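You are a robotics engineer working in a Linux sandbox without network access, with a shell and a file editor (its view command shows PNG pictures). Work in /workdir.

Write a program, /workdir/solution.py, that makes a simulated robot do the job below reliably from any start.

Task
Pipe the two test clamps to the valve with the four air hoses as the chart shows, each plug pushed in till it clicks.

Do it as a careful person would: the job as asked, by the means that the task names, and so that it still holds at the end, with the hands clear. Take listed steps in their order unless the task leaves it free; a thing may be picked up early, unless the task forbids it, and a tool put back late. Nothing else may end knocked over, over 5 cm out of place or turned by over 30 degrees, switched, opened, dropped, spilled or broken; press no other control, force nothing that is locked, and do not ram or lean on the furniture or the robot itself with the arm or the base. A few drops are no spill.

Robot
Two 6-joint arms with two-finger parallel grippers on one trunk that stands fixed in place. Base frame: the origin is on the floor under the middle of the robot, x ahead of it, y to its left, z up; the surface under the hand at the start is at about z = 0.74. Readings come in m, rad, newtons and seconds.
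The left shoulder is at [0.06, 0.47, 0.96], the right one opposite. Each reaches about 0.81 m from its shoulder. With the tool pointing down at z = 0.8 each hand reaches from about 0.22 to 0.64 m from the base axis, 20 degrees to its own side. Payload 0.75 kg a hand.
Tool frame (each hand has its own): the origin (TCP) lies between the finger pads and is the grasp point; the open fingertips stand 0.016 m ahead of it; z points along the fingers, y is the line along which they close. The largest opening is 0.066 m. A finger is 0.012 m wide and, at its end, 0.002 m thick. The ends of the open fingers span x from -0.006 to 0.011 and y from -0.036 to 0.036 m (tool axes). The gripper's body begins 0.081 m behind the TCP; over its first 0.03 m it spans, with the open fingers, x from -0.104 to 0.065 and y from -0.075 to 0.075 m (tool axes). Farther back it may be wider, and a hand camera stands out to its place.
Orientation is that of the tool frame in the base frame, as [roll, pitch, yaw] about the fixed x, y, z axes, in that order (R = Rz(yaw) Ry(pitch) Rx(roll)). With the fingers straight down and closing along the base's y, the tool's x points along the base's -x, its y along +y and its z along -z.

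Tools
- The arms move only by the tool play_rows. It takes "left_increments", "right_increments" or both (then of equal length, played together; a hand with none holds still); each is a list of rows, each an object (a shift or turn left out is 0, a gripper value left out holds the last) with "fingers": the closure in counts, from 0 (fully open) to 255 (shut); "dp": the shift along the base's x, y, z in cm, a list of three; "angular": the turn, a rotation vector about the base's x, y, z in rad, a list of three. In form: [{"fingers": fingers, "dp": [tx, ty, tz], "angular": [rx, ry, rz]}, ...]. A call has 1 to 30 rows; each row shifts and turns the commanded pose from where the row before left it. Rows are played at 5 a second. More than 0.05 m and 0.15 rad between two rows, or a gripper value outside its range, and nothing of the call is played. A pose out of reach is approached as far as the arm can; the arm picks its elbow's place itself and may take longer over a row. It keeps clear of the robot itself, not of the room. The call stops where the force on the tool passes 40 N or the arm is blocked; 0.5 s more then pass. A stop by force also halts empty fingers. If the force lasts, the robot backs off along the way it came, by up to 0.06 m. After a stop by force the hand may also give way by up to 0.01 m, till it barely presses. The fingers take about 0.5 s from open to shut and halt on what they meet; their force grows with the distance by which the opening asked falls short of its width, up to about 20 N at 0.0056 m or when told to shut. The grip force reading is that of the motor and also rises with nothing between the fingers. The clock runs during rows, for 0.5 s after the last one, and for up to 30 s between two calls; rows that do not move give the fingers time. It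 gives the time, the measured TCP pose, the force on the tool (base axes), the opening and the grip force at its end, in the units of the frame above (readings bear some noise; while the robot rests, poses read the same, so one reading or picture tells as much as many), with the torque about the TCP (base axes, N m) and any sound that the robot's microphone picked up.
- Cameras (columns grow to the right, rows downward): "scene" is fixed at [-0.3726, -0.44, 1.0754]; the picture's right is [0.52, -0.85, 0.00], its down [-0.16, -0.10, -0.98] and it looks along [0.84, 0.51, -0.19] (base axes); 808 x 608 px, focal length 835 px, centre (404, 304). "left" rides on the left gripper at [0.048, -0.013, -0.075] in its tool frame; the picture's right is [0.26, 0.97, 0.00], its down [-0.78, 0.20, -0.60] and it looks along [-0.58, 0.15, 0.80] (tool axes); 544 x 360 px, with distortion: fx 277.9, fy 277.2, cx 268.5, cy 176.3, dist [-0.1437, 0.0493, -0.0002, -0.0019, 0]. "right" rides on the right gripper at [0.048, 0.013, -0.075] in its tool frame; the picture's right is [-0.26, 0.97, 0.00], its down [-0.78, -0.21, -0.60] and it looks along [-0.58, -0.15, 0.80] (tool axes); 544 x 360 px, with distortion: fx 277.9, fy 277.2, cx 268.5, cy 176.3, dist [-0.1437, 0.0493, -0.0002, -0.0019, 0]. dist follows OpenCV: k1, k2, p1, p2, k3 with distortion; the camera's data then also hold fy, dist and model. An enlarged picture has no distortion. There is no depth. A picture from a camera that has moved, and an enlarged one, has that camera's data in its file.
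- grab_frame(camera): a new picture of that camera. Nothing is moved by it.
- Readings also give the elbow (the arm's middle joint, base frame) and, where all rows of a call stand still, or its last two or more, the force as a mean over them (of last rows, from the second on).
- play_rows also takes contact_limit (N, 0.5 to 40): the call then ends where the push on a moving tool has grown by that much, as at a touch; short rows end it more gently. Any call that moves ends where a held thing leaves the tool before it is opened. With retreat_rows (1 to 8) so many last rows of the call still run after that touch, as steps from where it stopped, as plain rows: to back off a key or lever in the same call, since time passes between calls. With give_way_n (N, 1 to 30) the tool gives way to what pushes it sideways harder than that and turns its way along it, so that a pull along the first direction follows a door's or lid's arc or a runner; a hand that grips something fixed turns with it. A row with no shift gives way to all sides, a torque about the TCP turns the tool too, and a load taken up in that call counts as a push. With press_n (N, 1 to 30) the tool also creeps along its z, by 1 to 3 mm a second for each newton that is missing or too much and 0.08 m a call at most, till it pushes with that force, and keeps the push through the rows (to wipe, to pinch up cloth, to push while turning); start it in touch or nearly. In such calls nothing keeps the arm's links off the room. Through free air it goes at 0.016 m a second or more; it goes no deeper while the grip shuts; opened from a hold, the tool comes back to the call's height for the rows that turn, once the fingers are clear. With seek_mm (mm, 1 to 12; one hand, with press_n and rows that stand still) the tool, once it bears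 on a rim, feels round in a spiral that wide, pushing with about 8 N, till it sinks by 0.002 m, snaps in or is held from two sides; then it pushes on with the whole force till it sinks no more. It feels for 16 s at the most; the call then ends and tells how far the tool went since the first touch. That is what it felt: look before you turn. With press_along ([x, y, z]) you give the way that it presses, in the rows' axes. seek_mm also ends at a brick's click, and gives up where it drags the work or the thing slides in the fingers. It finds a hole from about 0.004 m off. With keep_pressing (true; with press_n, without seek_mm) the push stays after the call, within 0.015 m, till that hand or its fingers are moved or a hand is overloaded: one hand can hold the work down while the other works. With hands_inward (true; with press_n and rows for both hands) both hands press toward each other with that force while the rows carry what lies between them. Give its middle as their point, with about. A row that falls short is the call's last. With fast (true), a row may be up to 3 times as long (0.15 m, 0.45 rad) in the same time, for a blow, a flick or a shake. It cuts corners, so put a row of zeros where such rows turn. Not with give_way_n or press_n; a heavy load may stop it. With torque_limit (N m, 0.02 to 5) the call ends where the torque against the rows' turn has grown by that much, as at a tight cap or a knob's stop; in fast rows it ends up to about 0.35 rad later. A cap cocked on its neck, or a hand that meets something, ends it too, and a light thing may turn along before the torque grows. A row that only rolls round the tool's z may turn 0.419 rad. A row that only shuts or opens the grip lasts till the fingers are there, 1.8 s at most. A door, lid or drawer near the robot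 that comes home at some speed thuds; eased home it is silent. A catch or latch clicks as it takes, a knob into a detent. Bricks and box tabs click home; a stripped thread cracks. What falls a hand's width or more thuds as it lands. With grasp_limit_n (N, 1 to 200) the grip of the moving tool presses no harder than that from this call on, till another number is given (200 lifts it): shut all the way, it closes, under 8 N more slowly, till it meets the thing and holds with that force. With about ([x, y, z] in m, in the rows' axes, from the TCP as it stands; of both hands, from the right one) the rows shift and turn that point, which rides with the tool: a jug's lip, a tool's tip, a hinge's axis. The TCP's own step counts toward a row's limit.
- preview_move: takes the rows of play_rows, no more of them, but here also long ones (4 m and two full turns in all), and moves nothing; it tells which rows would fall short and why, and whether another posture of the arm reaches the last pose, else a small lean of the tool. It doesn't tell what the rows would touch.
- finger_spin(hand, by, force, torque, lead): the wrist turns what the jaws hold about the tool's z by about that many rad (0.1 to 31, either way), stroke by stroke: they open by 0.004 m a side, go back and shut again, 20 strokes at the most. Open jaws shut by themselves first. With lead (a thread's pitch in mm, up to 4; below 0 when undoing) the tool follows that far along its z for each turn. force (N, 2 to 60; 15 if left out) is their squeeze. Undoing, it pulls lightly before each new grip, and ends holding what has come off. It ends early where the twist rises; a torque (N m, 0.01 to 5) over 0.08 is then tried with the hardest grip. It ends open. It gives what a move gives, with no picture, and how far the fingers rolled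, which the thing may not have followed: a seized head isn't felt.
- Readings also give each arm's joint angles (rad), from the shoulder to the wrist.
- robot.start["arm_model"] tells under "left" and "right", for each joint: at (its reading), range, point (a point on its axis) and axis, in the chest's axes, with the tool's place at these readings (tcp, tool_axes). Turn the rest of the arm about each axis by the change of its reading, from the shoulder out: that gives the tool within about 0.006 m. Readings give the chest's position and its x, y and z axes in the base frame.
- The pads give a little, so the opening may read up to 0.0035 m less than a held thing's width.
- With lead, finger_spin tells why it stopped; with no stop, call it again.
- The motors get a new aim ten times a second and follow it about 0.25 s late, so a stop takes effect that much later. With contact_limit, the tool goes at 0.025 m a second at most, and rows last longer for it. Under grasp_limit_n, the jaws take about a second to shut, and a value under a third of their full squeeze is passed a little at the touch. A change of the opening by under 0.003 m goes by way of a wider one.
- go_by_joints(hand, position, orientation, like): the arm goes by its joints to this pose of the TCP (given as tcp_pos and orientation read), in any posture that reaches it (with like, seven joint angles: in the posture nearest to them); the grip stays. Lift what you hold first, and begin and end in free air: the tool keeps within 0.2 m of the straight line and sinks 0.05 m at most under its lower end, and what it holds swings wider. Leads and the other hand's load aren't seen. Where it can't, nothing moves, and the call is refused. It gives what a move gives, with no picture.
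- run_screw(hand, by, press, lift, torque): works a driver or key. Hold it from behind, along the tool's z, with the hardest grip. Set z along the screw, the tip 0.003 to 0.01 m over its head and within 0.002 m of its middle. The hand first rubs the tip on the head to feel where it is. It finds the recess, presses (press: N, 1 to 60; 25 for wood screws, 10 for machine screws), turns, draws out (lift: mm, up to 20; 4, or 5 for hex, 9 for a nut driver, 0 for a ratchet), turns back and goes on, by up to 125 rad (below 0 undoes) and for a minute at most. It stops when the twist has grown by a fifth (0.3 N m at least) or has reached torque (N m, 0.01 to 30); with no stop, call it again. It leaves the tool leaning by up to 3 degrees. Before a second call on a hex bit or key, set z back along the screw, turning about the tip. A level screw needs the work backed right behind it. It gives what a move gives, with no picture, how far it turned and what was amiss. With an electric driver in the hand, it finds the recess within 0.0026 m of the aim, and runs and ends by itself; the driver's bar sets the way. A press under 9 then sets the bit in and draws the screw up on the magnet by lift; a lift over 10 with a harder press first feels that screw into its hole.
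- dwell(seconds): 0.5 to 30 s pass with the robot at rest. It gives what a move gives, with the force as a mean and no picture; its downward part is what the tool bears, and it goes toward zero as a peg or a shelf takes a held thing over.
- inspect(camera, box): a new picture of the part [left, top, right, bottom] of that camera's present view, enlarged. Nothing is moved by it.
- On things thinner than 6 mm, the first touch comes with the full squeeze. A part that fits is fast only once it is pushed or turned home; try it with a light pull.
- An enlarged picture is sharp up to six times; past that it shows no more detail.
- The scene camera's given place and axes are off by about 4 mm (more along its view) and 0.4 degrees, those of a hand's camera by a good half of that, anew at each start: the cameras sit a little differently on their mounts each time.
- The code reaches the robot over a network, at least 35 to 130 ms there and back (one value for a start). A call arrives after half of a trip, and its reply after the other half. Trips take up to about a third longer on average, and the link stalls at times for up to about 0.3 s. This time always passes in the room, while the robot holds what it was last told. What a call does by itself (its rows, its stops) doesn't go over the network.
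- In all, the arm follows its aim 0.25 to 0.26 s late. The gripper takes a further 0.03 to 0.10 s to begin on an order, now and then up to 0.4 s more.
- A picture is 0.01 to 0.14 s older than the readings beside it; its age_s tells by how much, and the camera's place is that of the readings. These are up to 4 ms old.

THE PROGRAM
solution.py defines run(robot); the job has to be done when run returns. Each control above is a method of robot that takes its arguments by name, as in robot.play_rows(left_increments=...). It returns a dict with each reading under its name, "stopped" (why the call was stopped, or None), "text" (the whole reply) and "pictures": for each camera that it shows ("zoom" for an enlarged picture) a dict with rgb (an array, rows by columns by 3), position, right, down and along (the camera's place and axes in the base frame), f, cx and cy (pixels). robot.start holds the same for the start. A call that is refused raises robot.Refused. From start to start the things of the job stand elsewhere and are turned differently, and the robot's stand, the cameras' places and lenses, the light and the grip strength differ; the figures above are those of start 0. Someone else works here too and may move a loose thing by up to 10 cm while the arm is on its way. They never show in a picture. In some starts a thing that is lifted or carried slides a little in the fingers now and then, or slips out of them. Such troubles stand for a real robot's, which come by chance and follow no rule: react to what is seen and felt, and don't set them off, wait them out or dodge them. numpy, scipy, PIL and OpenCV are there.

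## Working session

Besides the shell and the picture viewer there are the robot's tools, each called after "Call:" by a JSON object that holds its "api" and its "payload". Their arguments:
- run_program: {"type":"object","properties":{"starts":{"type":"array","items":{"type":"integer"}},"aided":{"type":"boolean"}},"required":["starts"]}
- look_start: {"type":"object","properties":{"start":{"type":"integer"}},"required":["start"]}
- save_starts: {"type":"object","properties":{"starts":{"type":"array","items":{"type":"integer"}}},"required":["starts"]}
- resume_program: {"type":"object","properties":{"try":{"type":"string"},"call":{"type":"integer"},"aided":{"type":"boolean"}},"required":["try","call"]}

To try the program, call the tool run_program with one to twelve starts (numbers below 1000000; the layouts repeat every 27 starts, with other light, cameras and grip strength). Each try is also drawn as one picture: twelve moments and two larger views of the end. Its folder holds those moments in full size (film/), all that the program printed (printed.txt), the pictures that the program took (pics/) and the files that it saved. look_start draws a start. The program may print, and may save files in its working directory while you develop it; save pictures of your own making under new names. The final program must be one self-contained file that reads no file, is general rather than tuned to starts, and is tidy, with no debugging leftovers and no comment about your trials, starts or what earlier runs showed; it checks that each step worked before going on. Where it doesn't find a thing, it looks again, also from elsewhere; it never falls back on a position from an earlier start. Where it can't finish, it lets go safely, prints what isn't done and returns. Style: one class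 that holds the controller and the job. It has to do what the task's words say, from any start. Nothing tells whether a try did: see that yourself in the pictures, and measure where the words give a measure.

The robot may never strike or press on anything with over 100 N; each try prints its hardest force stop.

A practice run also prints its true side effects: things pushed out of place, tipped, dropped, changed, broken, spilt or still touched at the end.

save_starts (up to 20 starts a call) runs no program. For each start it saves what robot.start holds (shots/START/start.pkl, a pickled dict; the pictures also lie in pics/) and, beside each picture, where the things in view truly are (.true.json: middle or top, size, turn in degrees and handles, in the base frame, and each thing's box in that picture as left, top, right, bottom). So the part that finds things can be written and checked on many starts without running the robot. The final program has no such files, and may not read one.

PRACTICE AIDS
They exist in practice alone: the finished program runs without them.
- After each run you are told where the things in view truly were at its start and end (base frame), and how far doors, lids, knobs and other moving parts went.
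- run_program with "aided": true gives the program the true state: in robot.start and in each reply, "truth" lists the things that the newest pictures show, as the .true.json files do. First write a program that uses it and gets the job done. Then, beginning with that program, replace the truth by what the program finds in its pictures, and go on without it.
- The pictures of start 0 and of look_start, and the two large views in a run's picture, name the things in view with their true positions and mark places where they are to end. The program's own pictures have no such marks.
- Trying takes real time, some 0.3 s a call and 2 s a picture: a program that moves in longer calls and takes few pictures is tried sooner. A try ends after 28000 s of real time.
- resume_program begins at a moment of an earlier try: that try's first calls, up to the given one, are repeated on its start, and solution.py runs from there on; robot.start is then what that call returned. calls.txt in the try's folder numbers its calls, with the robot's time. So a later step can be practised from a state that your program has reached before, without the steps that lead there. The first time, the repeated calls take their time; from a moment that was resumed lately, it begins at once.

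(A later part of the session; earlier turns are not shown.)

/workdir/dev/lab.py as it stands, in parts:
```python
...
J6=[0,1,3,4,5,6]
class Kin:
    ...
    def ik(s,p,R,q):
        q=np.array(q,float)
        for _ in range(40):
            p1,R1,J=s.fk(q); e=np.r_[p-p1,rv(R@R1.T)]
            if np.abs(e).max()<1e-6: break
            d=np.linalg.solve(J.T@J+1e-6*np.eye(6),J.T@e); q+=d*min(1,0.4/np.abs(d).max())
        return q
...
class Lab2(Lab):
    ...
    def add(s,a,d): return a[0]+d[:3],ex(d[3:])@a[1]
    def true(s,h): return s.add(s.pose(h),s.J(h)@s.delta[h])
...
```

View /workdir/tmp/p1.png

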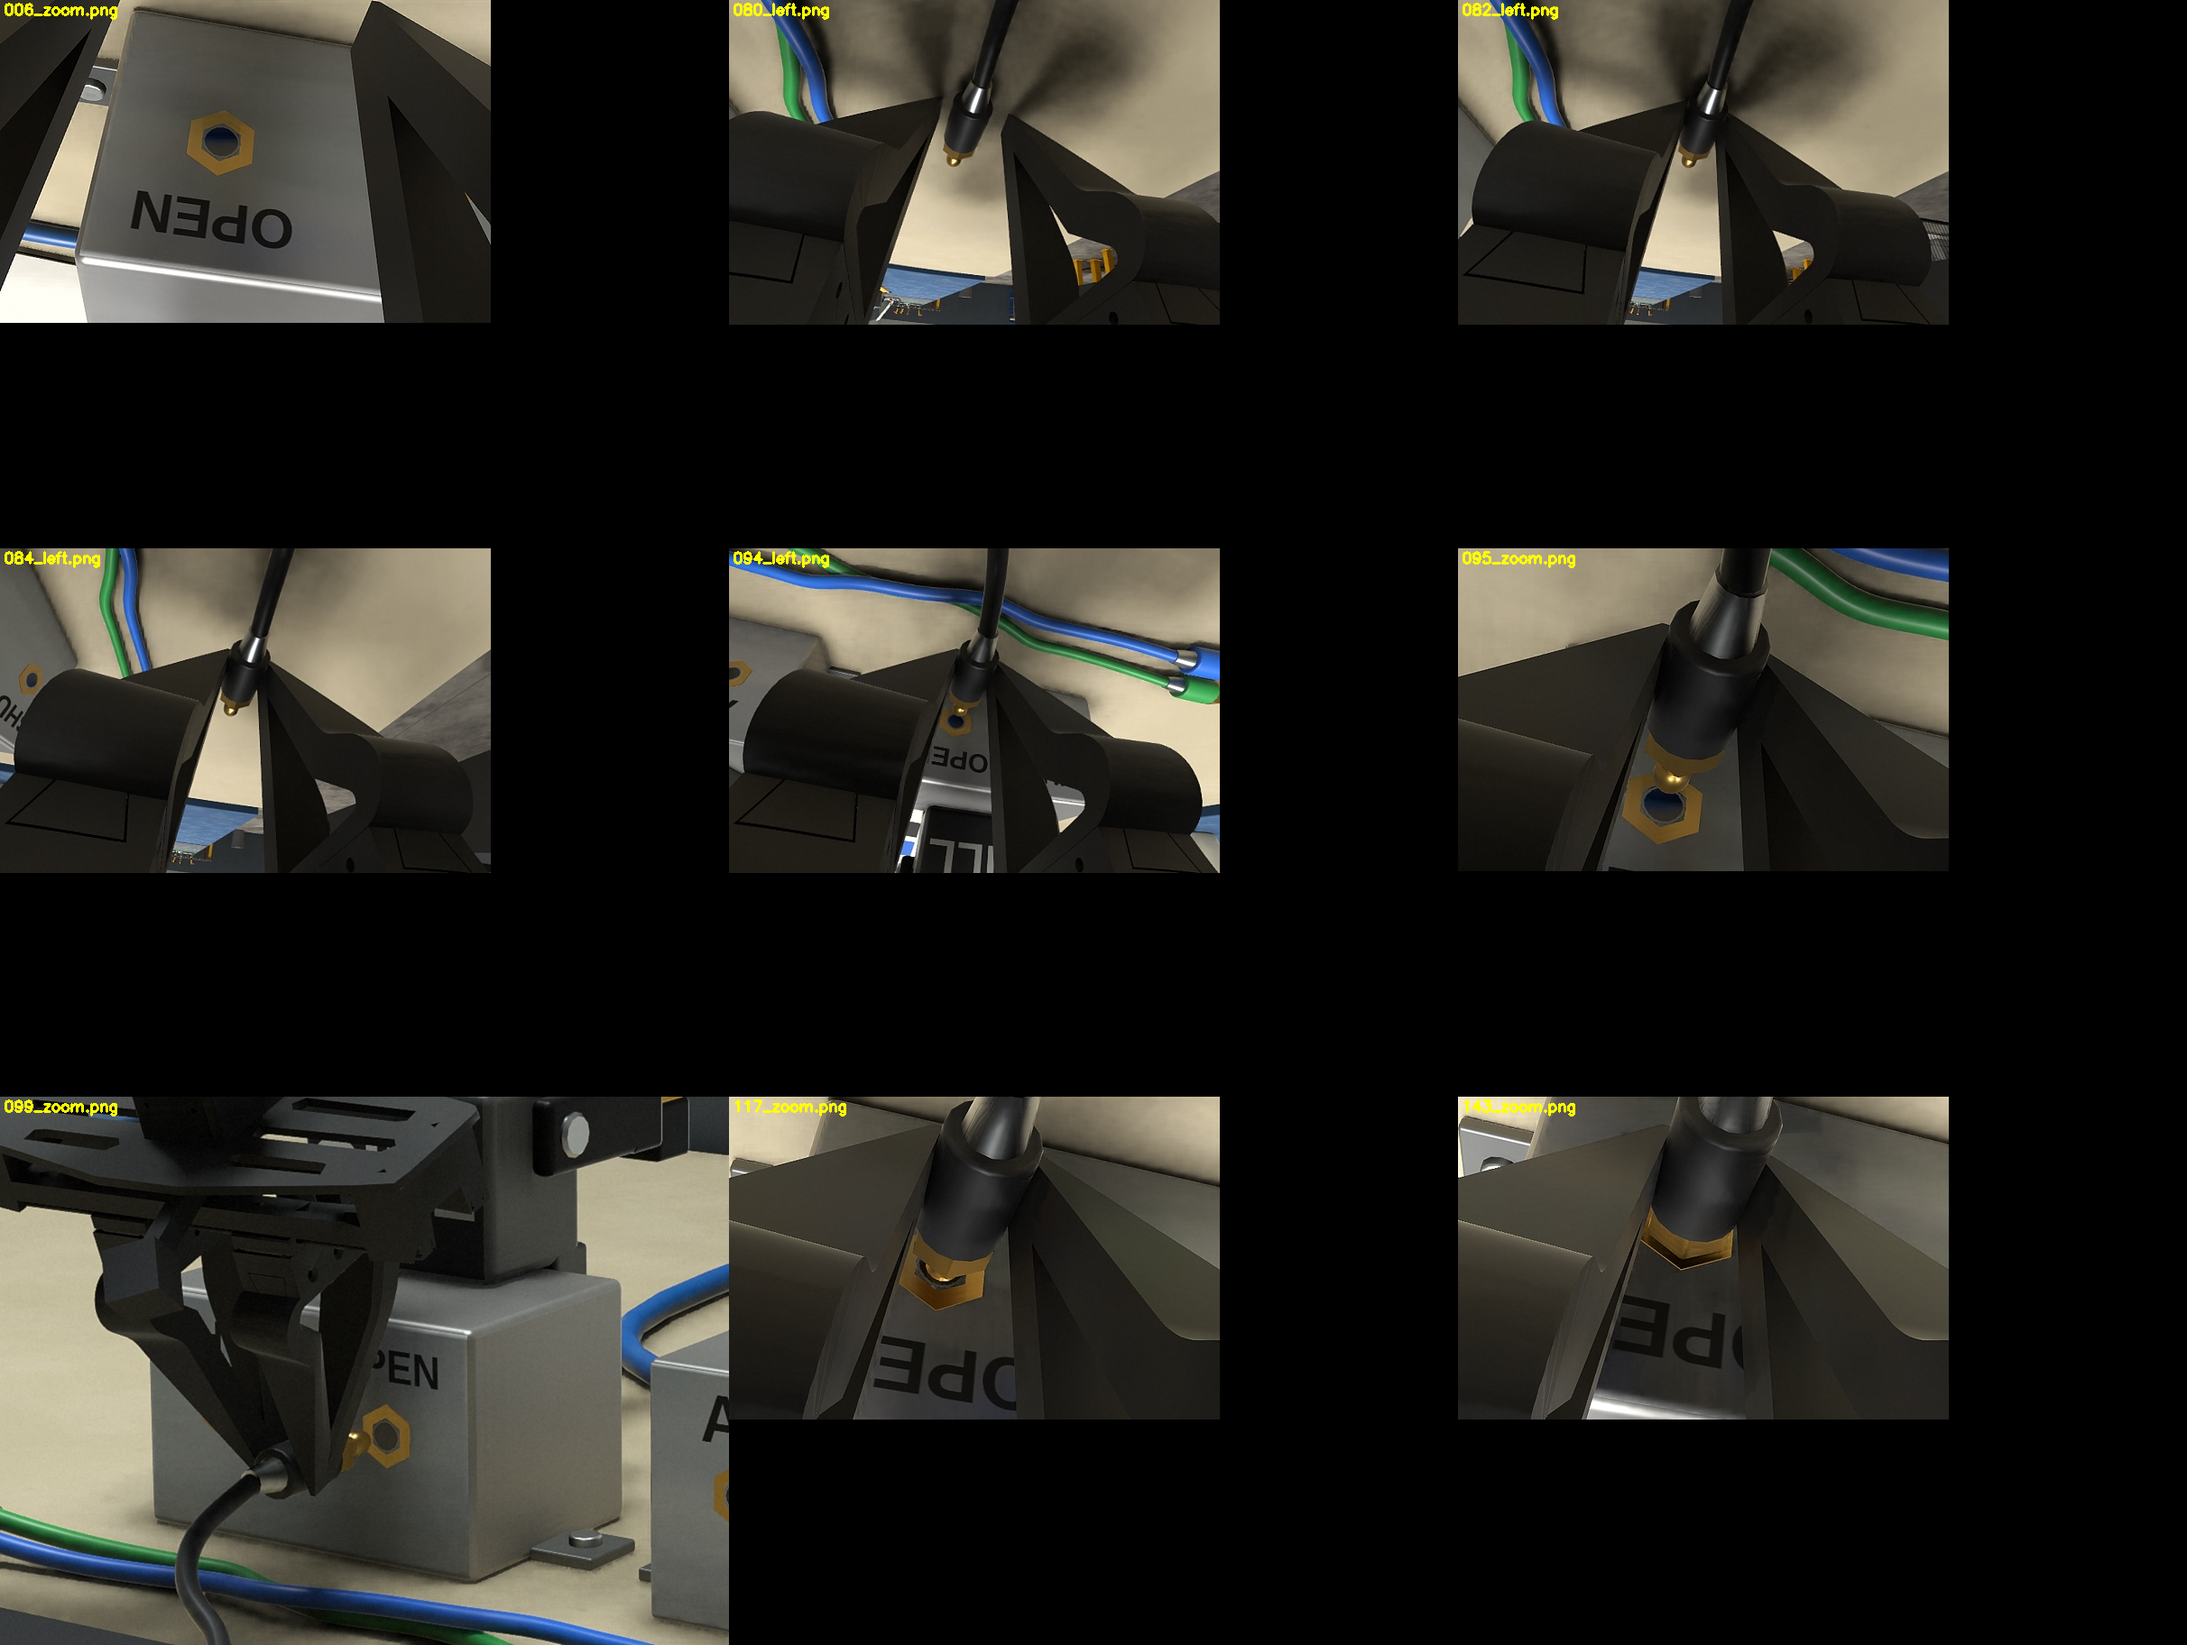

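View /workdir/tmp/p2.png

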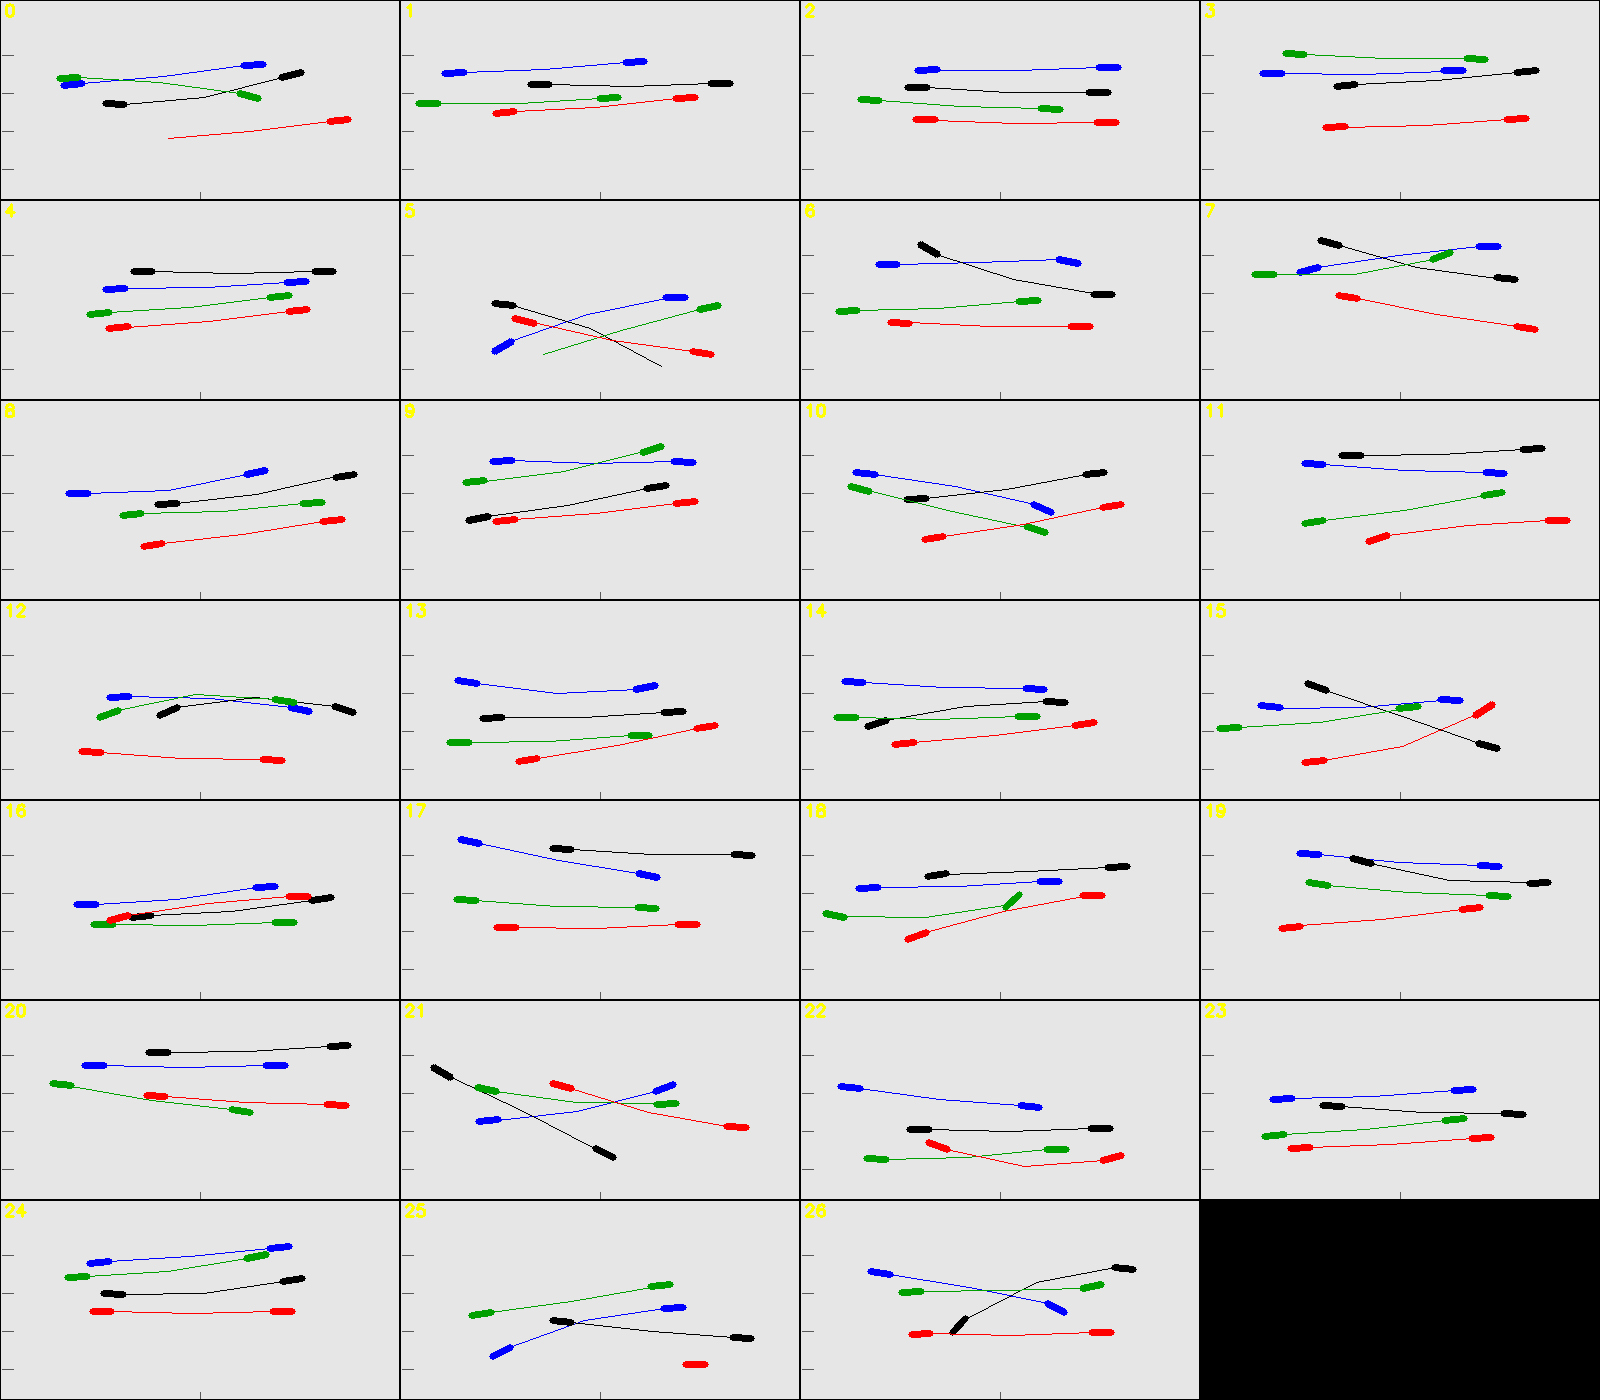

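```bash
cd /workdir && cut -c1-190 runs/008_start0/out.txt | head -60; echo; cut -c1-200 runs/010_start0/out.txt | head -50; python3 - <<'E'
import pickle,numpy as np
d=pickle.load(open('shots/0/start.pkl','rb')); print(d['arm_model']['left']); print(d.keys()); print({k:v for k,v in d['pictures']['left'].items() if k!='rgb'})
E
```

```text
servo left 4.8 1.9 0.7 [-0.   0.6 -0.3] [ 0.09 -0.12 -0.17]
servo left 1.3 1.8 6.0 1.0 2.2 1.4 2.0 [-1.7  0.7 -1.3] [ 0.19 -0.18  0.16]
servo left 7.1 2.6 2.2 0.6 [ 0.1 -0.1 -0.6] [ 0.09 -0.23  0.12]
servo left 9.1 3.7 1.9 0.6 [0.5 0.2 0.2] [ 0.19 -0.12  0.04]
servo left 4.7 0.8 1.4 1.2 1.9 1.2 2.4 [ 5.9 -5.1  3.8] [-0.3  -0.8   0.27]
servo left 13.9 1.5 0.4 [ 0.  -0.2  0.4] [-0.19  0.11 -0.16]
servo left 5.8 1.7 1.8 1.6 2.4 1.6 0.5 [-0.2  0.1 -0.5] [-0.19 -0.    0.02]
servo left 5.8 3.3 1.5 2.6 2.0 1.7 0.9 [ 0.6 -0.4 -0.1] [ 0.19 -0.12 -0.31]
servo left 4.0 2.9 1.8 0.7 0.9 2.0 2.0 [ 0.  -1.   0.4] [-0.09 -0.12 -0.35]
servo left 6.9 2.9 0.7 [ 0.1 -0.2 -0.6] [-0.19 -0.4  -0.05]
 t 52.0 [371.3 220.1 783.2] lag [-0.5 -0.7 -5.6] F [1.2, -0.7, 1.5] gap 0.0271 0.0 None []
14 t 53.2 [369.6 220.5 771.4] lag [ 1.  -4.6 -4.2] F [-0.62, 1.26, 2.19] gap 0.0271 0.1 None []
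8 t 54.4 [370.7 217.3 766.4] lag [ 2.3 -4.2 -3.9] F [-4.22, 4.77, 1.57] gap 0.0271 0.0 None []
4 t 55.6 [371.2 217.8 763.8] lag [ 4.2 -3.  -5. ] F [-2.89, 2.21, 2.25] gap 0.0271 0.0 None []
2 t 56.9 [370.5 218.4 759.5] lag [ 5.8 -3.5 -3.8] F [-3.92, 3.44, 2.6] gap 0.0271 0.0 None []
0 t 58.1 [372.  217.3 759.4] lag [ 6.  -3.1 -4.5] F [-4.34, 3.67, 1.84] gap 0.0271 0.1 None []
-2 t 59.4 [372.9 217.6 756.3] lag [ 1.9  0.4 -5.9] F [0.99, -1.18, 1.8] gap 0.0271 0.0 None []
-4 t 60.6 [371.7 218.3 754.7] lag [ 0.1 -0.2 -6.6] F [1.73, -1.59, 3.6] gap 0.0271 0.8 None []
shut t 62.8 [371.7 218.5 754.7] lag [ 0.1 -0.4 -6.6] F [1.53, -0.7, 5.64] gap 0.0137 19.8 None []
    [([0.37, 0.224, 0.747], -1.0, 90), ([0.449, -0.241, 0.747], -166.0, 90)]
lift t 63.9 [372.7 216.4 794.2] lag [ 4.2 -4.  12.2] F [3.8, -3.3, -3.5] gap 0.0137 20.2 None []
    [([0.37, 0.222, 0.787], -1.0, 89), ([0.449, -0.241, 0.748], -166.0, 90)]
turned t 67.7 [407.  208.5 788.4] lag [ 5.7 -3.9  9.8] F [4.14, -4.59, -3.27] gap 0.0139 20.0 None []
    [([0.41, 0.208, 0.781], -89.0, 89), ([0.418, -0.185, 0.748], -157.0, 90)]
servo left 33.8 2.3 0.9 1.4 2.1 0.4 [-0.   0.4 -0.1] [ 0.38 -0.05 -0.01]
pre t 72.5 [440.8 204.3 788.5] lag [ 8.1 -8.2  7.6] F [-3.2, 2.5, -2.6] gap 0.0139 20.0 None []
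    [([0.445, 0.204, 0.782], -89.0, 90), ([0.411, -0.183, 0.748], -159.0, 90)]

4 t 74.2 [441.8 206.9 784.4] lag [ 4.7 -1.1 -3.2] F [-3.41, 2.15, 1.33] gap 0.0137 20.0 None []
    [([0.445, 0.207, 0.777], -89.0, 89), ([0.411, -0.183, 0.748], -159.0, 90)]
7 t 75.4 [446.8 206.2 785.5] lag [ 5.8 -1.9 -1.8] F [-4.92, 3.66, 1.1] gap 0.0137 20.1 None []
    [([0.45, 0.206, 0.778], -89.0, 89), ([0.41, -0.182, 0.748], -160.0, 90)]
10 t 76.6 [451.4 205.2 787.8] lag [ 5.3 -1.7 -2.7] F [-5.15, 3.7, 0.78] gap 0.0137 20.4 None []
    [([0.455, 0.205, 0.781], -89.0, 89), ([0.41, -0.182, 0.748], -160.0, 90)]
push t 78.0 [453.6 205.9 786.7] lag [ 5.1 -2.2 -2.5] F [-5.22, 3.61, 1.05] gap 0.0137 19.5 None []
push t 79.3 [456.  205.1 786.5] lag [ 4.8 -1.9 -2.1] F [-5.71, 3.91, 1.36] gap 0.0137 19.9 None []
    [([0.459, 0.205, 0.78], -90.0, 91), ([0.409, -0.179, 0.748], -162.0, 90)]
push t 80.7 [456.5 204.9 786.6] lag [ 6.3 -1.4 -1.8] F [-6.97, 3.64, 0.94] gap 0.0137 20.1 None []
push t 81.9 [456.8 205.  786.7] lag [ 8.  -0.3 -0.8] F [-7.65, 3.64, 0.4] gap 0.0137 19.7 None []
    [([0.46, 0.205, 0.78], -90.0, 90), ([0.407, -0.178, 0.748], -163.0, 90)]
push t 83.2 [457.1 205.  786.6] lag [9.7 0.7 0.4] F [-6.95, 0.35, -1.12] gap 0.0137 19.8 None []
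push t 84.5 [457.6 205.1 786.6] lag [11.2  1.7  1.6] F [-9.51, 1.87, -1.23] gap 0.0137 20.3 None []
    [([0.461, 0.205, 0.78], -90.0, 90), ([0.404, -0.175, 0.748], -162.0, 90)]
push t 85.8 [458.5 205.3 786.6] lag [12.3  2.4  2.7] F [-8.65, -0.93, -1.17] gap 0.0137 19.8 None []
push t 87.1 [459.6 205.7 786.9] lag [13.2  2.6  3.3] F [-8.18, -1.04, -1.98] gap 0.0137 19.7 None []
    [([0.463, 0.206, 0.78], -91.0, 90), ([0.403, -0.173, 0.748], -163.0, 90)]
push t 88.4 [461.3 205.6 787.1] lag [13.5  2.8  3.5] F [-10.65, 0.31, -2.59] gap 0.0137 20.2 None []
push t 89.7 [462.  205.5 787.2] lag [14.9  2.8  3.4] F [-13.38, 1.73, -0.92] gap 0.0137 19.4 None []
    [([0.465, 0.205, 0.78], -91.0, 89), ([0.4, -0.171, 0.748], -162.0, 90)]
push t 91.0 [462.5 205.3 787.3] lag [16.4  3.5  3.7] F [-13.19, 0.45, -1.2] gap 0.0137 20.1 None []
push t 92.2 [462.7 205.3 787.3] lag [18.2  4.2  4.1] F [-13.44, 0.12, -0.67] gap 0.0137 19.4 None []
    [([0.466, 0.205, 0.78], -91.0, 89), ([0.4, -0.17, 0.748], -162.0, 90)]
push t 93.6 [463.4 205.2 787.2] lag [19.5  5.2  4.8] F [-15.62, 0.17, 0.48] gap 0.0137 20.1 None []
push t 94.8 [464.1 205.2 787.2] lag [20.8  5.9  5.2] F [-18.87, 1.29, 0.52] gap 0.0137 20.1 None []
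    [([0.467, 0.205, 0.78], -91.0, 89), ([0.399, -0.168, 0.748], -161.0, 90)]
push t 96.2 [466.9 205.2 787.2] lag [20.   6.6  5.6] F [-16.61, 0.1, -1.31] gap 0.0137 20.0 None ['heard: snap']
push t 97.4 [467.9 205.1 786.9] lag [21.   6.9  5.6] F [-20.96, 1.25, 1.43] gap 0.0137 20.5 None []
    [([0.471, 0.205, 0.78], -90.0, 90), ([0.395, -0.167, 0.748], -163.0, 90)]
push t 98.8 [468.2 204.9 786.6] lag [22.7  7.9  6.4] F [-22.41, 1.53, 1.86] gap 0.0137 20.5 None []
push t 100.0 [468.9 204.7 786.5] lag [24.   9.3  7.7] F [-23.48, 1.75, 1.01] gap 0.0137 19.7 None []
    [([0.471, 0.205, 0.78], -90.0, 90), ([0.392, -0.168, 0.748], -165.0, 90)]
push t 101.4 [469.3 204.7 786.6] lag [25.6 10.6  8.7] F [-22.93, -0.23, 0.62] gap 0.0137 19.6 None []
push t 102.6 [469.7 204.9 786.8] lag [27.2 11.9  9.6] F [-22.95, -1.73, -0.44] gap 0.0137 20.0 None []
    [([0.471, 0.205, 0.78], -90.0, 90), ([0.391, -0.167, 0.748], -165.0, 90)]
push t 104.0 [470.2 205.  787.1] lag [28.7 13.1 10.1] F [-22.06, -3.08, -1.88] gap 0.0137 20.2 None []
push t 105.3 [472.2 205.3 787.5] lag [28.7 13.9 10.3] F [-23.57, -2.64, -3.04] gap 0.0137 20.5 None []
    [([0.471, 0.205, 0.78], -91.0, 90), ([0.391, -0.166, 0.748], -165.0, 90)]
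time: 105.3
left_tcp_pos: [0.4719, 0.2121, 0.79]
left_orientation: [-3.126, 0.321, -3.065]
left_contact_force: [-24.4, -2.2, -2.5]
left_mean force: [-23.57, -2.64, -3.04]
left_moment: [-0.11, 0.15, -0.07]
left_finger_gap: 0.0137
left_gripper_force: 20.5
left_joint angles: [0.641, 0.571, 0.0, 1.733,  ['stopped', 'text', 'time', 'chest position', 'chest axes', 'truth', 'pictures']
    [([0.471, 0.205, 0.78], -91.0, 90), ([0.391, -0.166, 0.748], -165.0, 90)]
{'at': [0.72047, 0.1782, 0.0, 1.43885, -0.00035, 1.53432, 0.7189], 'range': [[-3.05433, 3.05433], [-1.81514, 1.22173], [0.0, 0.0], [0.03491, 3.10669], [-3.05433, 3.05433], [-1.8326, 2.19911], [-3.05433, 3.05433]], 'point': [[0.06, 0.47, -0.048], [0.06, 0.47, 0.0], [0.06, 0.47, 0.0], [0.144, 0.3963, 0.2847], [0.2941, 0.2645, 0.2755], [0.3692, 0.1986, 0.2708], [0.3685, 0.1993, 0.1661]], 'axis': [[0.0, 0.0, -1.0], [0.6597, 0.7515, 0.0], [0.0, 0.0, 0.0], [0.6597, 0.7515, 0.0], [-0.7507, 0.659, 0.0462], [0.6597, 0.7515, 0.0004], [0.0071, -0.0067, 1.0]], 'slides': [False, False, False, False, False, False, False], 'tcp': [0.3679, 0.1999, 0.0711], 'tool_axes': [[-1.0, 0.0008, 0.0063], [0.0008, 1.0, 0.0067], [-0.0063, 0.0067, -1.0]]}
dict_keys(['stopped', 'text', 'time', 'left_tcp_pos', 'left_orientation', 'left_contact_force', 'left_moment', 'left_finger_gap', 'left_gripper_force', 'left_joint angles', 'left_elbow', 'right_tcp_pos', 'right_orientation', 'right_contact_force', 'right_moment', 'right_finger_gap', 'right_gripper_force', 'right_joint angles', 'right_elbow', 'chest position', 'chest axes', 'pictures', 'arm_model'])
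{'position': array([0.3212, 0.1863, 1.1069]), 'right': array([-0.2534,  0.9674,  0.0086]), 'down': array([0.7803, 0.1992, 0.5928]), 'along': array([ 0.5717,  0.1569, -0.8053]), 'f': 277.9, 'cx': 268.5, 'cy': 176.3, 'fy': 277.2, 'dist': array([-0.1437,  0.0493, -0.0002, -0.0019,  0.    ]), 'model': 'radial', 'age_s': 0.097}
```

```bash
cd /workdir && python3 - <<'E'
import sys; sys.path.insert(0,'dev')
from lab import *
np.set_printoptions(precision=1,suppress=True,linewidth=200)
log=pickle.load(open('runs/008_start0/log.pkl','rb')); K=Kin(log[0]['arm_model']['left']); h='left'
prev=None
n=0
for d in log[1:]:
    if d.get('hand')!=h: continue
    q=K.ik(np.array(d[h+'_tcp_pos']),Rot.from_euler('xyz',d[h+'_orientation']).as_matrix(),np.array(d[h+'_joint angles'])[J6])
    a=K.ik(*d['cmd'][h],q)
    if prev is not None and n<50: print('da',(a-prev[1])*1000,'dq',(q-prev[0])*1000,'E',(a-q)*1000,'|dp|',round(np.linalg.norm(d['cmd'][h][0]-prev[2])*1000,1),'read',np.array(d[h+'_joint angles'])[J6][3:]*1000); n+=1
    prev=q,a,d['cmd'][h][0]
import glob,json
zs=[];ch=set()
for s in range(40):
    d=pickle.load(open(f'shots/{s}/start.pkl','rb')); ch.add(tuple(np.round(d['chest position'],3))+tuple(np.round(np.ravel(d['chest axes']),2)))
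    zs.append(min(t['centre'][2] for f in glob.glob(f'shots/{s}/pics/*.true.json') for t in json.load(open(f))['things'] if 'plug' in t['name']))
print(set(zs),ch)
E
```

```text
da [  2.8  20.5 -46.2  16.4  26.1 -17. ] dq [  1.7  20.3 -29.6  12.4  14.1 -13. ] E [  4.1  23.7 -44.   16.8  32.  -16.4] |dp| 10.3 read [-454.  538. 1091.]
da [  0.5 -39.2  22.9  -3.5  -4.1   4.5] dq [ 1.6  0.4 -3.8 10.4 14.5 -6.2] E [  3.  -15.9 -17.3   2.9  13.4  -5.7] |dp| 12.0 read [-445.  552. 1086.]
da [ 2.5 38.9 -0.8 -1.5 -1.6  3. ] dq [-0.6 -0.3  1.2 -8.2 -4.   1.8] E [  6.   23.3 -19.3   9.6  15.8  -4.5] |dp| 17.9 read [-454.  550. 1089.]
da [ 3.3  3.2 15.9 -3.4 -2.8  6.9] dq [  8.4   4.5  11.2 -11.    3.3  19. ] E [  0.9  22.  -14.6  17.2   9.8 -16.6] |dp| 8.2 read [-464.  550. 1107.]
da [ -9.5 -35.1 -28.6  12.4  -2.6 -15.1] dq [-10.   -0.1 -16.8  29.8  -2.7 -40.5] E [  1.3 -13.1 -26.3  -0.2   9.9   8.8] |dp| 28.4 read [-435.  550. 1068.]
da [ 2.8 -2.5 19.8 -1.7 -2.   2.5] dq [  0.9   0.3   6.7 -12.    0.7  19.4] E [  3.2 -15.9 -13.2  10.1   7.2  -8.1] |dp| 8.1 read [-447.  548. 1084.]
da [  4.5   9.2 -22.    3.3   6.4  -1.9] dq [ 3.8 -1.  -0.2  0.6 -0.9 -2.1] E [  3.8  -5.7 -35.   12.8  14.5  -8. ] |dp| 6.7 read [-445.  548. 1084.]
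da [-5.9  5.7 -4.1  3.3  3.1 -5.5] dq [ -3.2  -0.1  -8.6   9.    2.9 -12.6] E [  1.1   0.  -30.5   7.1  14.6  -0.8] |dp| 3.1 read [-435.  553. 1068.]
da [ -0.1 -17.2  22.3  -4.   -5.6   4.7] dq [-1.3 -0.  -0.9  0.4  1.   0. ] E [  2.4 -17.1  -7.2   2.7   8.    3.8] |dp| 5.5 read [-433.  553. 1068.]
da [-14.3  42.2   9.9  -7.2 -18.3  -2.6] dq [-10.3   2.   20.3  -9.9 -25.8   6.7] E [ -1.6  23.  -17.7   5.4  15.5  -5.5] |dp| 22.6 read [-443.  527. 1075.]
da [ -3.8   3.3 -23.9   5.1   3.9  -9.2] dq [ -1.4   9.4 -10.   -1.2   2.2  -2.4] E [ -3.9  16.9 -31.5  11.7  17.2 -12.3] |dp| 9.3 read [-447.  529. 1075.]
da [ -1.5 -39.6  -1.4   4.3   4.1  -6.2] dq [-0.8 -6.1 -1.8  5.3  9.7 -8.2] E [ -4.7 -16.6 -31.2  10.6  11.6 -10.3] |dp| 19.0 read [-442.  538. 1066.]
da [ 25.7 -10.5  24.5  -7.9   6.2  27.1] dq [ 14.8 -14.2   7.6   0.2   5.8  12.3] E [  6.2 -12.9 -14.3   2.6  12.    4.5] |dp| 13.2 read [-442.  545. 1080.]
da [ 6.3 38.7  6.3 -7.7 -6.4 14.5] dq [ 4.6 -1.1  8.1 -6.4 -0.7 16.3] E [  7.8  26.9 -16.1   1.3   6.3   2.7] |dp| 19.8 read [-447.  545. 1096.]
da [  2.3   5.4 -20.2  -1.    0.6   3. ] dq [ 4.   4.9 -2.3 -5.7 -2.9  6.4] E [  6.1  27.3 -34.    6.    9.9  -0.7] |dp| 7.9 read [-456.  541. 1103.]
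da [  2.    2.4  28.5 -11.9 -13.7  15.6] dq [ 2.2  0.7 12.1 -8.7 -7.9 13.4] E [  5.9  29.  -17.6   2.8   4.    1.5] |dp| 11.8 read [-466.  532. 1121.]
da [ -0.5   2.3 -15.3  -1.1  -1.2   1.1] dq [ 2.2  4.6  1.8 -8.8 -6.2 10.1] E [  3.2  26.6 -34.7  10.5   9.   -7.5] |dp| 6.8 read [-471.  527. 1126.]
da [ -5.6 -37.2  -2.    2.9   2.4  -4.7] dq [-3.7  0.1 -2.7  6.3 -2.1 -8.5] E [  1.2 -10.7 -33.9   7.1  13.5  -3.7] |dp| 18.2 read [-464.  525. 1117.]
da [ 2.5 -4.6 19.   0.3  0.7  0. ] dq [  0.8  -1.5   6.4 -11.8  -0.8  13.9] E [  2.9 -13.8 -21.4  19.2  15.  -17.6] |dp| 7.6 read [-476.  525. 1131.]
da [  4.3  -0.1 -20.2   3.1   5.4  -2. ] dq [  1.4   0.   -6.7  18.1   3.9 -18.9] E [  5.9 -13.9 -34.9   4.2  16.4  -0.7] |dp| 9.0 read [-459.  527. 1112.]
da [-6.6 -2.9 17.7  1.1 -0.6 -3.4] dq [-1.1 -2.4 -3.6  2.8  2.6 -6.7] E [  0.4 -14.4 -13.6   2.5  13.1   2.7] |dp| 8.2 read [-457.  531. 1107.]
da [-1.6 -0.9 23.3 -4.8 -7.1  4.3] dq [-0.5 -3.7 29.3 -9.  -8.7  8.3] E [ -0.7 -11.6 -19.6   6.7  14.8  -1.3] |dp| 9.5 read [-464.  522. 1112.]
da [ -3.7  43.5 -57.6   5.3  21.1  -9.7] dq [ -1.2   6.4 -43.4  -1.2  20.3  -0.8] E [ -3.1  25.4 -33.9  13.2  15.6 -10.3] |dp| 13.5 read [-466.  543. 1114.]
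da [-1.4  0.4 19.6 -3.2 -4.9  2.6] dq [-0.8  2.7  0.6 -1.5  2.8  1.3] E [ -3.7  23.1 -14.8  11.4   8.   -9. ] |dp| 8.6 read [-466.  545. 1114.]
da [-14.4 -38.9   1.5   6.   -3.2 -18.9] dq [-16.    0.4   1.3   9.2  -3.5 -24.6] E [ -2.1 -16.2 -14.7   8.2   8.3  -3.3] |dp| 18.5 read [-457.  543. 1091.]
da [  3.4  -1.5 -18.7   3.5   4.9  -3.5] dq [ 0.3  0.8 -9.   3.1  6.1 -0.3] E [  1.1 -18.6 -24.3   8.6   7.1  -6.5] |dp| 8.8 read [-457.  548. 1091.]
da [ 1.5 -4.7 23.3 -2.7 -2.9  3.9] dq [-0.5 -4.1  3.3  2.9 -1.7  1.6] E [  3.1 -19.2  -4.4   3.    5.8  -4.2] |dp| 8.8 read [-454.  546. 1093.]
da [ 0.4 -0.7  5.9 -3.9 -4.6  4.9] dq [ 1.9 -1.   9.4 -3.   0.2  4.4] E [  1.6 -18.9  -7.9   2.1   1.1  -3.7] |dp| 1.6 read [-456.  546. 1094.]
da [ -3.5  38.3 -24.6   5.4   6.2  -7.1] dq [-0.5  0.4 -1.  -1.1 -2.3 -5.4] E [ -1.3  19.  -31.4   8.5   9.6  -5.4] |dp| 11.4 read [-456.  543. 1089.]
da [-0.6  1.6 -6.5  3.6  4.2 -4.7] dq [-0.7 -0.4 -4.   0.8 -0.1 -4.4] E [ -1.2  21.  -33.9  11.3  13.8  -5.7] |dp| 1.6 read [-454.  543. 1084.]
da [  8.6  10.1 -23.8   7.8  13.8  -5.2] dq [  3.3   4.9 -23.7   8.    7.2  -0.3] E [  4.1  26.2 -34.   11.1  20.4 -10.5] |dp| 6.7 read [-447.  553. 1084.]
da [ 0.8  1.6 24.4 -7.5 -9.7  9.6] dq [ 1.8  5.4 -1.8  1.8  3.2  1. ] E [ 3.2 22.5 -7.8  1.8  7.5 -1.9] |dp| 10.3 read [-447.  553. 1087.]
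da [ -4.  -38.    6.   -2.5  -3.9   2. ] dq [-0.8 -0.4  9.1 -1.7 -1.5  1.7] E [ -0.1 -15.2 -10.8   1.1   5.1  -1.7] |dp| 16.3 read [-447.  553. 1087.]
da [ -0.1  23.  -24.    5.8   7.6  -6.9] dq [ 0.  -0.4  0.4 -0.9 -3.5  1.7] E [ -0.1   8.1 -35.3   7.7  16.2 -10.3] |dp| 6.3 read [-447.  550. 1087.]
da [-0.5 -4.  -6.9  4.6  5.9 -5.9] dq [-0.3  1.2 -8.9  4.9  1.  -6.2] E [ -0.3   2.9 -33.3   7.5  21.1 -10. ] |dp| 4.0 read [-443.  550. 1084.]
da [ -1.1 -21.4  21.9  -1.9  -3.5   1.4] dq [-1.8 -0.5  1.1  2.6  0.7 -3.7] E [  0.3 -18.1 -12.6   3.   16.9  -4.9] |dp| 6.2 read [-442.  552. 1080.]
da [ 1.7 -2.3  4.1 -1.3 -1.4  1.8] dq [ 0.8 -3.3  4.7  0.4  1.7  0.7] E [  1.2 -17.1 -13.2   1.3  13.7  -3.8] |dp| 1.1 read [-442.  552. 1080.]
da [ -3.8  39.5   9.3  -8.1 -12.3   7.7] dq [ -1.2  -0.3  15.4 -18.5  -5.9  15.3] E [ -1.4  22.7 -19.3  11.7   7.3 -11.4] |dp| 21.0 read [-461.  548. 1098.]
da [  6.3   7.1 -26.9   2.7   5.1  -1.2] dq [  1.1   5.6 -14.   11.8   1.8 -12.8] E [  3.8  24.2 -32.3   2.6  10.6   0.2] |dp| 10.0 read [-449.  548. 1086.]
da [ -5.2 -25.   21.5  -3.7  -5.7   3.4] dq [  1.5   0.8   6.8 -11.9  -4.8  12.4] E [ -2.8  -1.7 -17.6  10.8   9.8  -8.8] |dp| 7.4 read [-457.  545. 1094.]
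da [ -1.   -9.3 -16.3   1.6   1.2  -2.7] dq [-2.9 -0.5 -0.2  4.5  1.  -5.8] E [ -0.9 -10.4 -33.7   7.9  10.   -5.6] |dp| 11.4 read [-457.  545. 1091.]
da [ 5.2  0.1 -2.3  1.1  2.4 -0.4] dq [ 2.6  0.2 -4.6 -4.9 -0.9  7.5] E [  1.6 -10.5 -31.4  13.9  13.3 -13.5] |dp| 2.4 read [-457.  545. 1094.]
da [-3.1 -3.2 23.7 -3.8 -5.3  4. ] dq [-0.2 -1.   8.7  3.5 -0.9 -3.3] E [ -1.2 -12.7 -16.5   6.7   8.9  -6.2] |dp| 9.3 read [-454.  545. 1093.]
da [ -2.4  34.1 -21.8   4.7   5.3  -6.7] dq [-3.2 -0.1 -2.9  2.   0.7 -1.7] E [ -0.4  21.5 -35.4   9.4  13.5 -11.3] |dp| 10.2 read [-454.  545. 1091.]
da [ 18.2 -47.   23.4  -2.    8.   14. ] dq [ 11.4 -12.3  -0.6  13.1  11.9  -7.1] E [  6.4 -13.3 -11.4  -5.7   9.6   9.9] |dp| 16.7 read [-442.  555. 1086.]
da [ 0.7 -2.1 11.1 -6.4 -7.9  8.2] dq [ 1.3 -2.   7.2 -2.9  1.1  2.9] E [  5.8 -13.4  -7.5  -9.2   0.5  15.1] |dp| 2.9 read [-443.  557. 1086.]
da [-0.  0.  0.  0. -0. -0.] dq [  1.2  -1.5   5.5 -13.   -4.   15. ] E [  4.6 -11.8 -13.    3.8   4.5   0.1] |dp| 0.0 read [-457.  553. 1103.]
da [  49.1  102.  -250.2  211.3  654.9 1406.9] dq [  62.8   82.  -256.1  198.3  674.  1412.5] E [ -9.2   8.2  -7.1  16.8 -14.6  -5.5] |dp| 55.3 read [-258. 1227. 2515.]
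da [ -9.2  82.5  16.6   6.9 -94.7  17.3] dq [ -9.6  83.1   5.5   2.1 -88.1  20.4] E [ -8.7   7.6   4.   21.6 -21.2  -8.5] |dp| 41.1 read [-257. 1138. 2536.]
da [  6.4  28.6 -10.6  -1.3 -17.1   6.6] dq [  1.2  27.1   0.4  -0.1 -18.7  11.3] E [ -3.6   9.1  -7.   20.4 -19.6 -13.2] |dp| 11.0 read [-257. 1119. 2546.]
{0.747} {(np.float64(0.0), np.float64(0.0), np.float64(0.96), np.float64(1.0), np.float64(0.0), np.float64(0.0), np.float64(0.0), np.float64(1.0), np.float64(0.0), np.float64(0.0), np.float64(0.0), np.float64(1.0))}
```

```bash
cd /workdir && mkdir -p src && cat > src/core0.py <<'E'
from types import SimpleNamespace
import cv2
import numpy as np
from scipy.spatial.transform import Rotation
JOINTS=[0,1,3,4,5,6]
FINGERS_DOWN=np.diag([-1.0,1.0,-1.0])
def turn(v): return Rotation.from_rotvec(v).as_matrix()
def between(a,b): return Rotation.from_matrix(b@a.T).as_rotvec()
def axes(pose):
    heading,tilt,roll=np.moveaxis(np.asarray(pose,float)[...,3:],-1,0)
    return Rotation.from_euler('ZXY',np.stack([heading,roll,-tilt],-1),degrees=True).as_matrix()@FINGERS_DOWN
class Core:
    def __init__(self,robot):
        self.robot=robot; self.reply=robot.start; self.origin=np.array([0.49,0,0.74]); self.frame=np.eye(3); self.arms=[]
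        chest=np.array(robot.start['chest position'])
        for name,side in (('left',1),('right',-1)):
            m=robot.start['arm_model'][name]; ax=np.array(m['axis'])[JOINTS]
            arm=SimpleNamespace(name=name,side=side,rest=np.array(m['at'])[JOINTS],points=np.array(m['point'])[JOINTS]+chest,axes=ax/np.linalg.norm(ax,axis=1)[:,None],tcp=m['tcp']+chest,tool=Rotation.from_matrix(np.transpose(m['tool_axes'])).as_matrix(),offset=np.zeros(6),sag=np.zeros(6),play=np.array([2.0,18,7.5,0,0,0])/1000)
            self.arms.append(arm); self.read(arm); arm.aim=arm.q.copy()
    def forward(self,arm,q):
        R,t=np.eye(3),np.zeros(3); A,P=[],[]
        for axis,point,Ri in zip(arm.axes,arm.points,turn(arm.axes*(q-arm.rest)[:,None])):
            A.append(R@axis); P.append(R@point+t); t=t+R@(point-Ri@point); R=R@Ri
        p=R@arm.tcp+t
        return p,R@arm.tool,np.hstack([np.cross(A,p-np.array(P)),A]).T
    def inverse(self,arm,p,R,q):
        for _ in range(30):
            p1,R1,J=self.forward(arm,q); e=np.r_[p-p1,between(R1,R)]
            if np.abs(e).max()<1e-6: break
            d=np.linalg.solve(J.T@J+1e-6*np.eye(6),J.T@e); q=q+d*min(1,0.4/np.abs(d).max())
        return q
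    def read(self,arm):
        r=self.reply; n=arm.name
        arm.q=self.inverse(arm,r[n+'_tcp_pos'],Rotation.from_euler('xyz',r[n+'_orientation']).as_matrix(),np.array(r[n+'_joint angles'])[JOINTS])
    def pose(self,arm):
        p,R,_=self.forward(arm,arm.q+arm.offset)
        h,r,t=Rotation.from_matrix(self.frame.T@R@FINGERS_DOWN).as_euler('ZXY',degrees=True)
        return np.r_[(p-self.origin)@self.frame,h,-t,r]
    def joints(self,arm,pose,q): return self.inverse(arm,self.origin+self.frame@pose[:3],self.frame@axes(pose),q+arm.offset)-arm.offset
    def play(self,arm,aims,fingers=None,still=0,split=1):
        rows=[]; p0,R0,_=self.forward(arm,arm.aim)
        for aim in aims:
            p,R,_=self.forward(arm,aim); d=p-p0; w=between(R0,R)
            n=int(max(np.linalg.norm(d)/0.03,np.linalg.norm(w)/0.14))+split
            rows+=[{'dp':list(100*d/n),'angular':list(w/n)} for _ in range(n)]; p0,R0=p,R
        rows+=[{'dp':[0,0,0]} for _ in range(still)]
        if fingers is not None: rows[0]['fingers']=fingers
        for i in range(0,len(rows),30): self.reply=self.robot.play_rows(**{arm.name+'_increments':rows[i:i+30]})
        arm.aim=aims[-1]; self.read(arm)
    def move(self,arm,goal,**k):
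        goal=np.array(goal,float); start=self.pose(arm); d=goal-start
        n=int(max(np.linalg.norm(d[:3])/0.025,np.abs(d[3:]).max()/6))+1
        q=q0=arm.q; slack=arm.aim-arm.q-arm.sag; aims=[]
        for pose in np.linspace(start,goal,n+1)[1:]:
            step=self.joints(arm,pose,q)-q; q=q+step
            slack=slack+(arm.play*np.sign(step)-slack)*np.where(arm.play>0,np.clip(abs(step)/0.001,0,1),1)
            aims.append(q+arm.sag+slack)
        self.play(arm,aims,**k)
        lag=arm.aim-arm.q
        sag=np.where(abs(arm.q-q0)>0.002,lag-slack,np.clip(arm.sag,lag-arm.play,lag+arm.play))
        arm.sag=arm.sag+(sag-arm.sag)*np.where(arm.play>0,1,0.5 if n==1 else 1)
E
cat > dev/rec.py <<'E'
import pickle,numpy as np
class Rec:
    """records all calls"""
    def __init__(s,robot): s._r=robot; s.start=robot.start; s.Refused=robot.Refused; s.log=[]; s.n=0; s.note={}
    def __getattr__(s,k):
        f=getattr(s._r,k)
        def g(**kw):
            r=f(**kw); s.n+=1; s.log.append(dict(n=s.n,call=k,kw=kw,reply=dict(r),**s.note)); return r
        return g
    def save(s): pickle.dump(dict(start=dict(s.start),log=s.log),open('log.pkl','wb'))
E
cat > solution.py <<'E'
import sys; sys.path[:0]=['/workdir/dev','/workdir/src']
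from core0 import *
from rec import Rec
np.set_printoptions(precision=1,suppress=True,linewidth=200)
def run(robot):
    rb=Rec(robot); C=Core(rb); out=open('out.txt','w')
    def P(*a): print(*a,file=out,flush=True)
    for arm in C.arms:
        m=np.array([1,arm.side,1,arm.side,1,arm.side])
        for k,pose in enumerate([(-0.22,0.10,0.29,-15,35,0),(-0.16,0.26,0.19,0,20,0),(-0.15,0.06,0.15,0,20,0),(-0.16,0.10,0.19,35,15,0),(-0.15,0.30,0.17,-50,15,0),(-0.14,0.08,0.15,-70,15,-10),(-0.14,0.40,0.13,90,10,0),(-0.09,0.20,0.50,90,-35,0)]):
            C.move(arm,pose*m); rb.note=dict(q=arm.q.copy(),hand=arm.name,k=k); rb.grab_frame(camera=arm.name); P(arm.name,k,(C.pose(arm)-pose*m)*[1000,1000,1000,1,1,1],arm.sag*1000,C.reply['stopped'])
            if k==7:
                rb.inspect(camera=arm.name,box=[130,0,430,200]); rb.inspect(camera=arm.name,box=[100,160,400,360]) 
            rb.note={}
            if k in (2,6):
                p0=C.pose(arm)
                for split,still in ((1,0),(3,2)):
                  for d in ((.01,0,-.01),(0,.01,0),(0,0,.01),(0,0,0),(-.01,-.01,.01),(0,-.01,0),(0,0,-.01),(0,0,0)) if arm.side>0 else ():
                    g=p0+np.r_[d,0,0,0]; a=arm.q; C.move(arm,g,split=split,still=still); P('  ',split,'err',(C.pose(arm)-g)*[1000,1000,1000,1,1,1],'dq',(arm.q-a)[:3]*1000,'lag',(arm.aim-arm.q)*1000)
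    rb.save()
E
```

```text
(no output)
```

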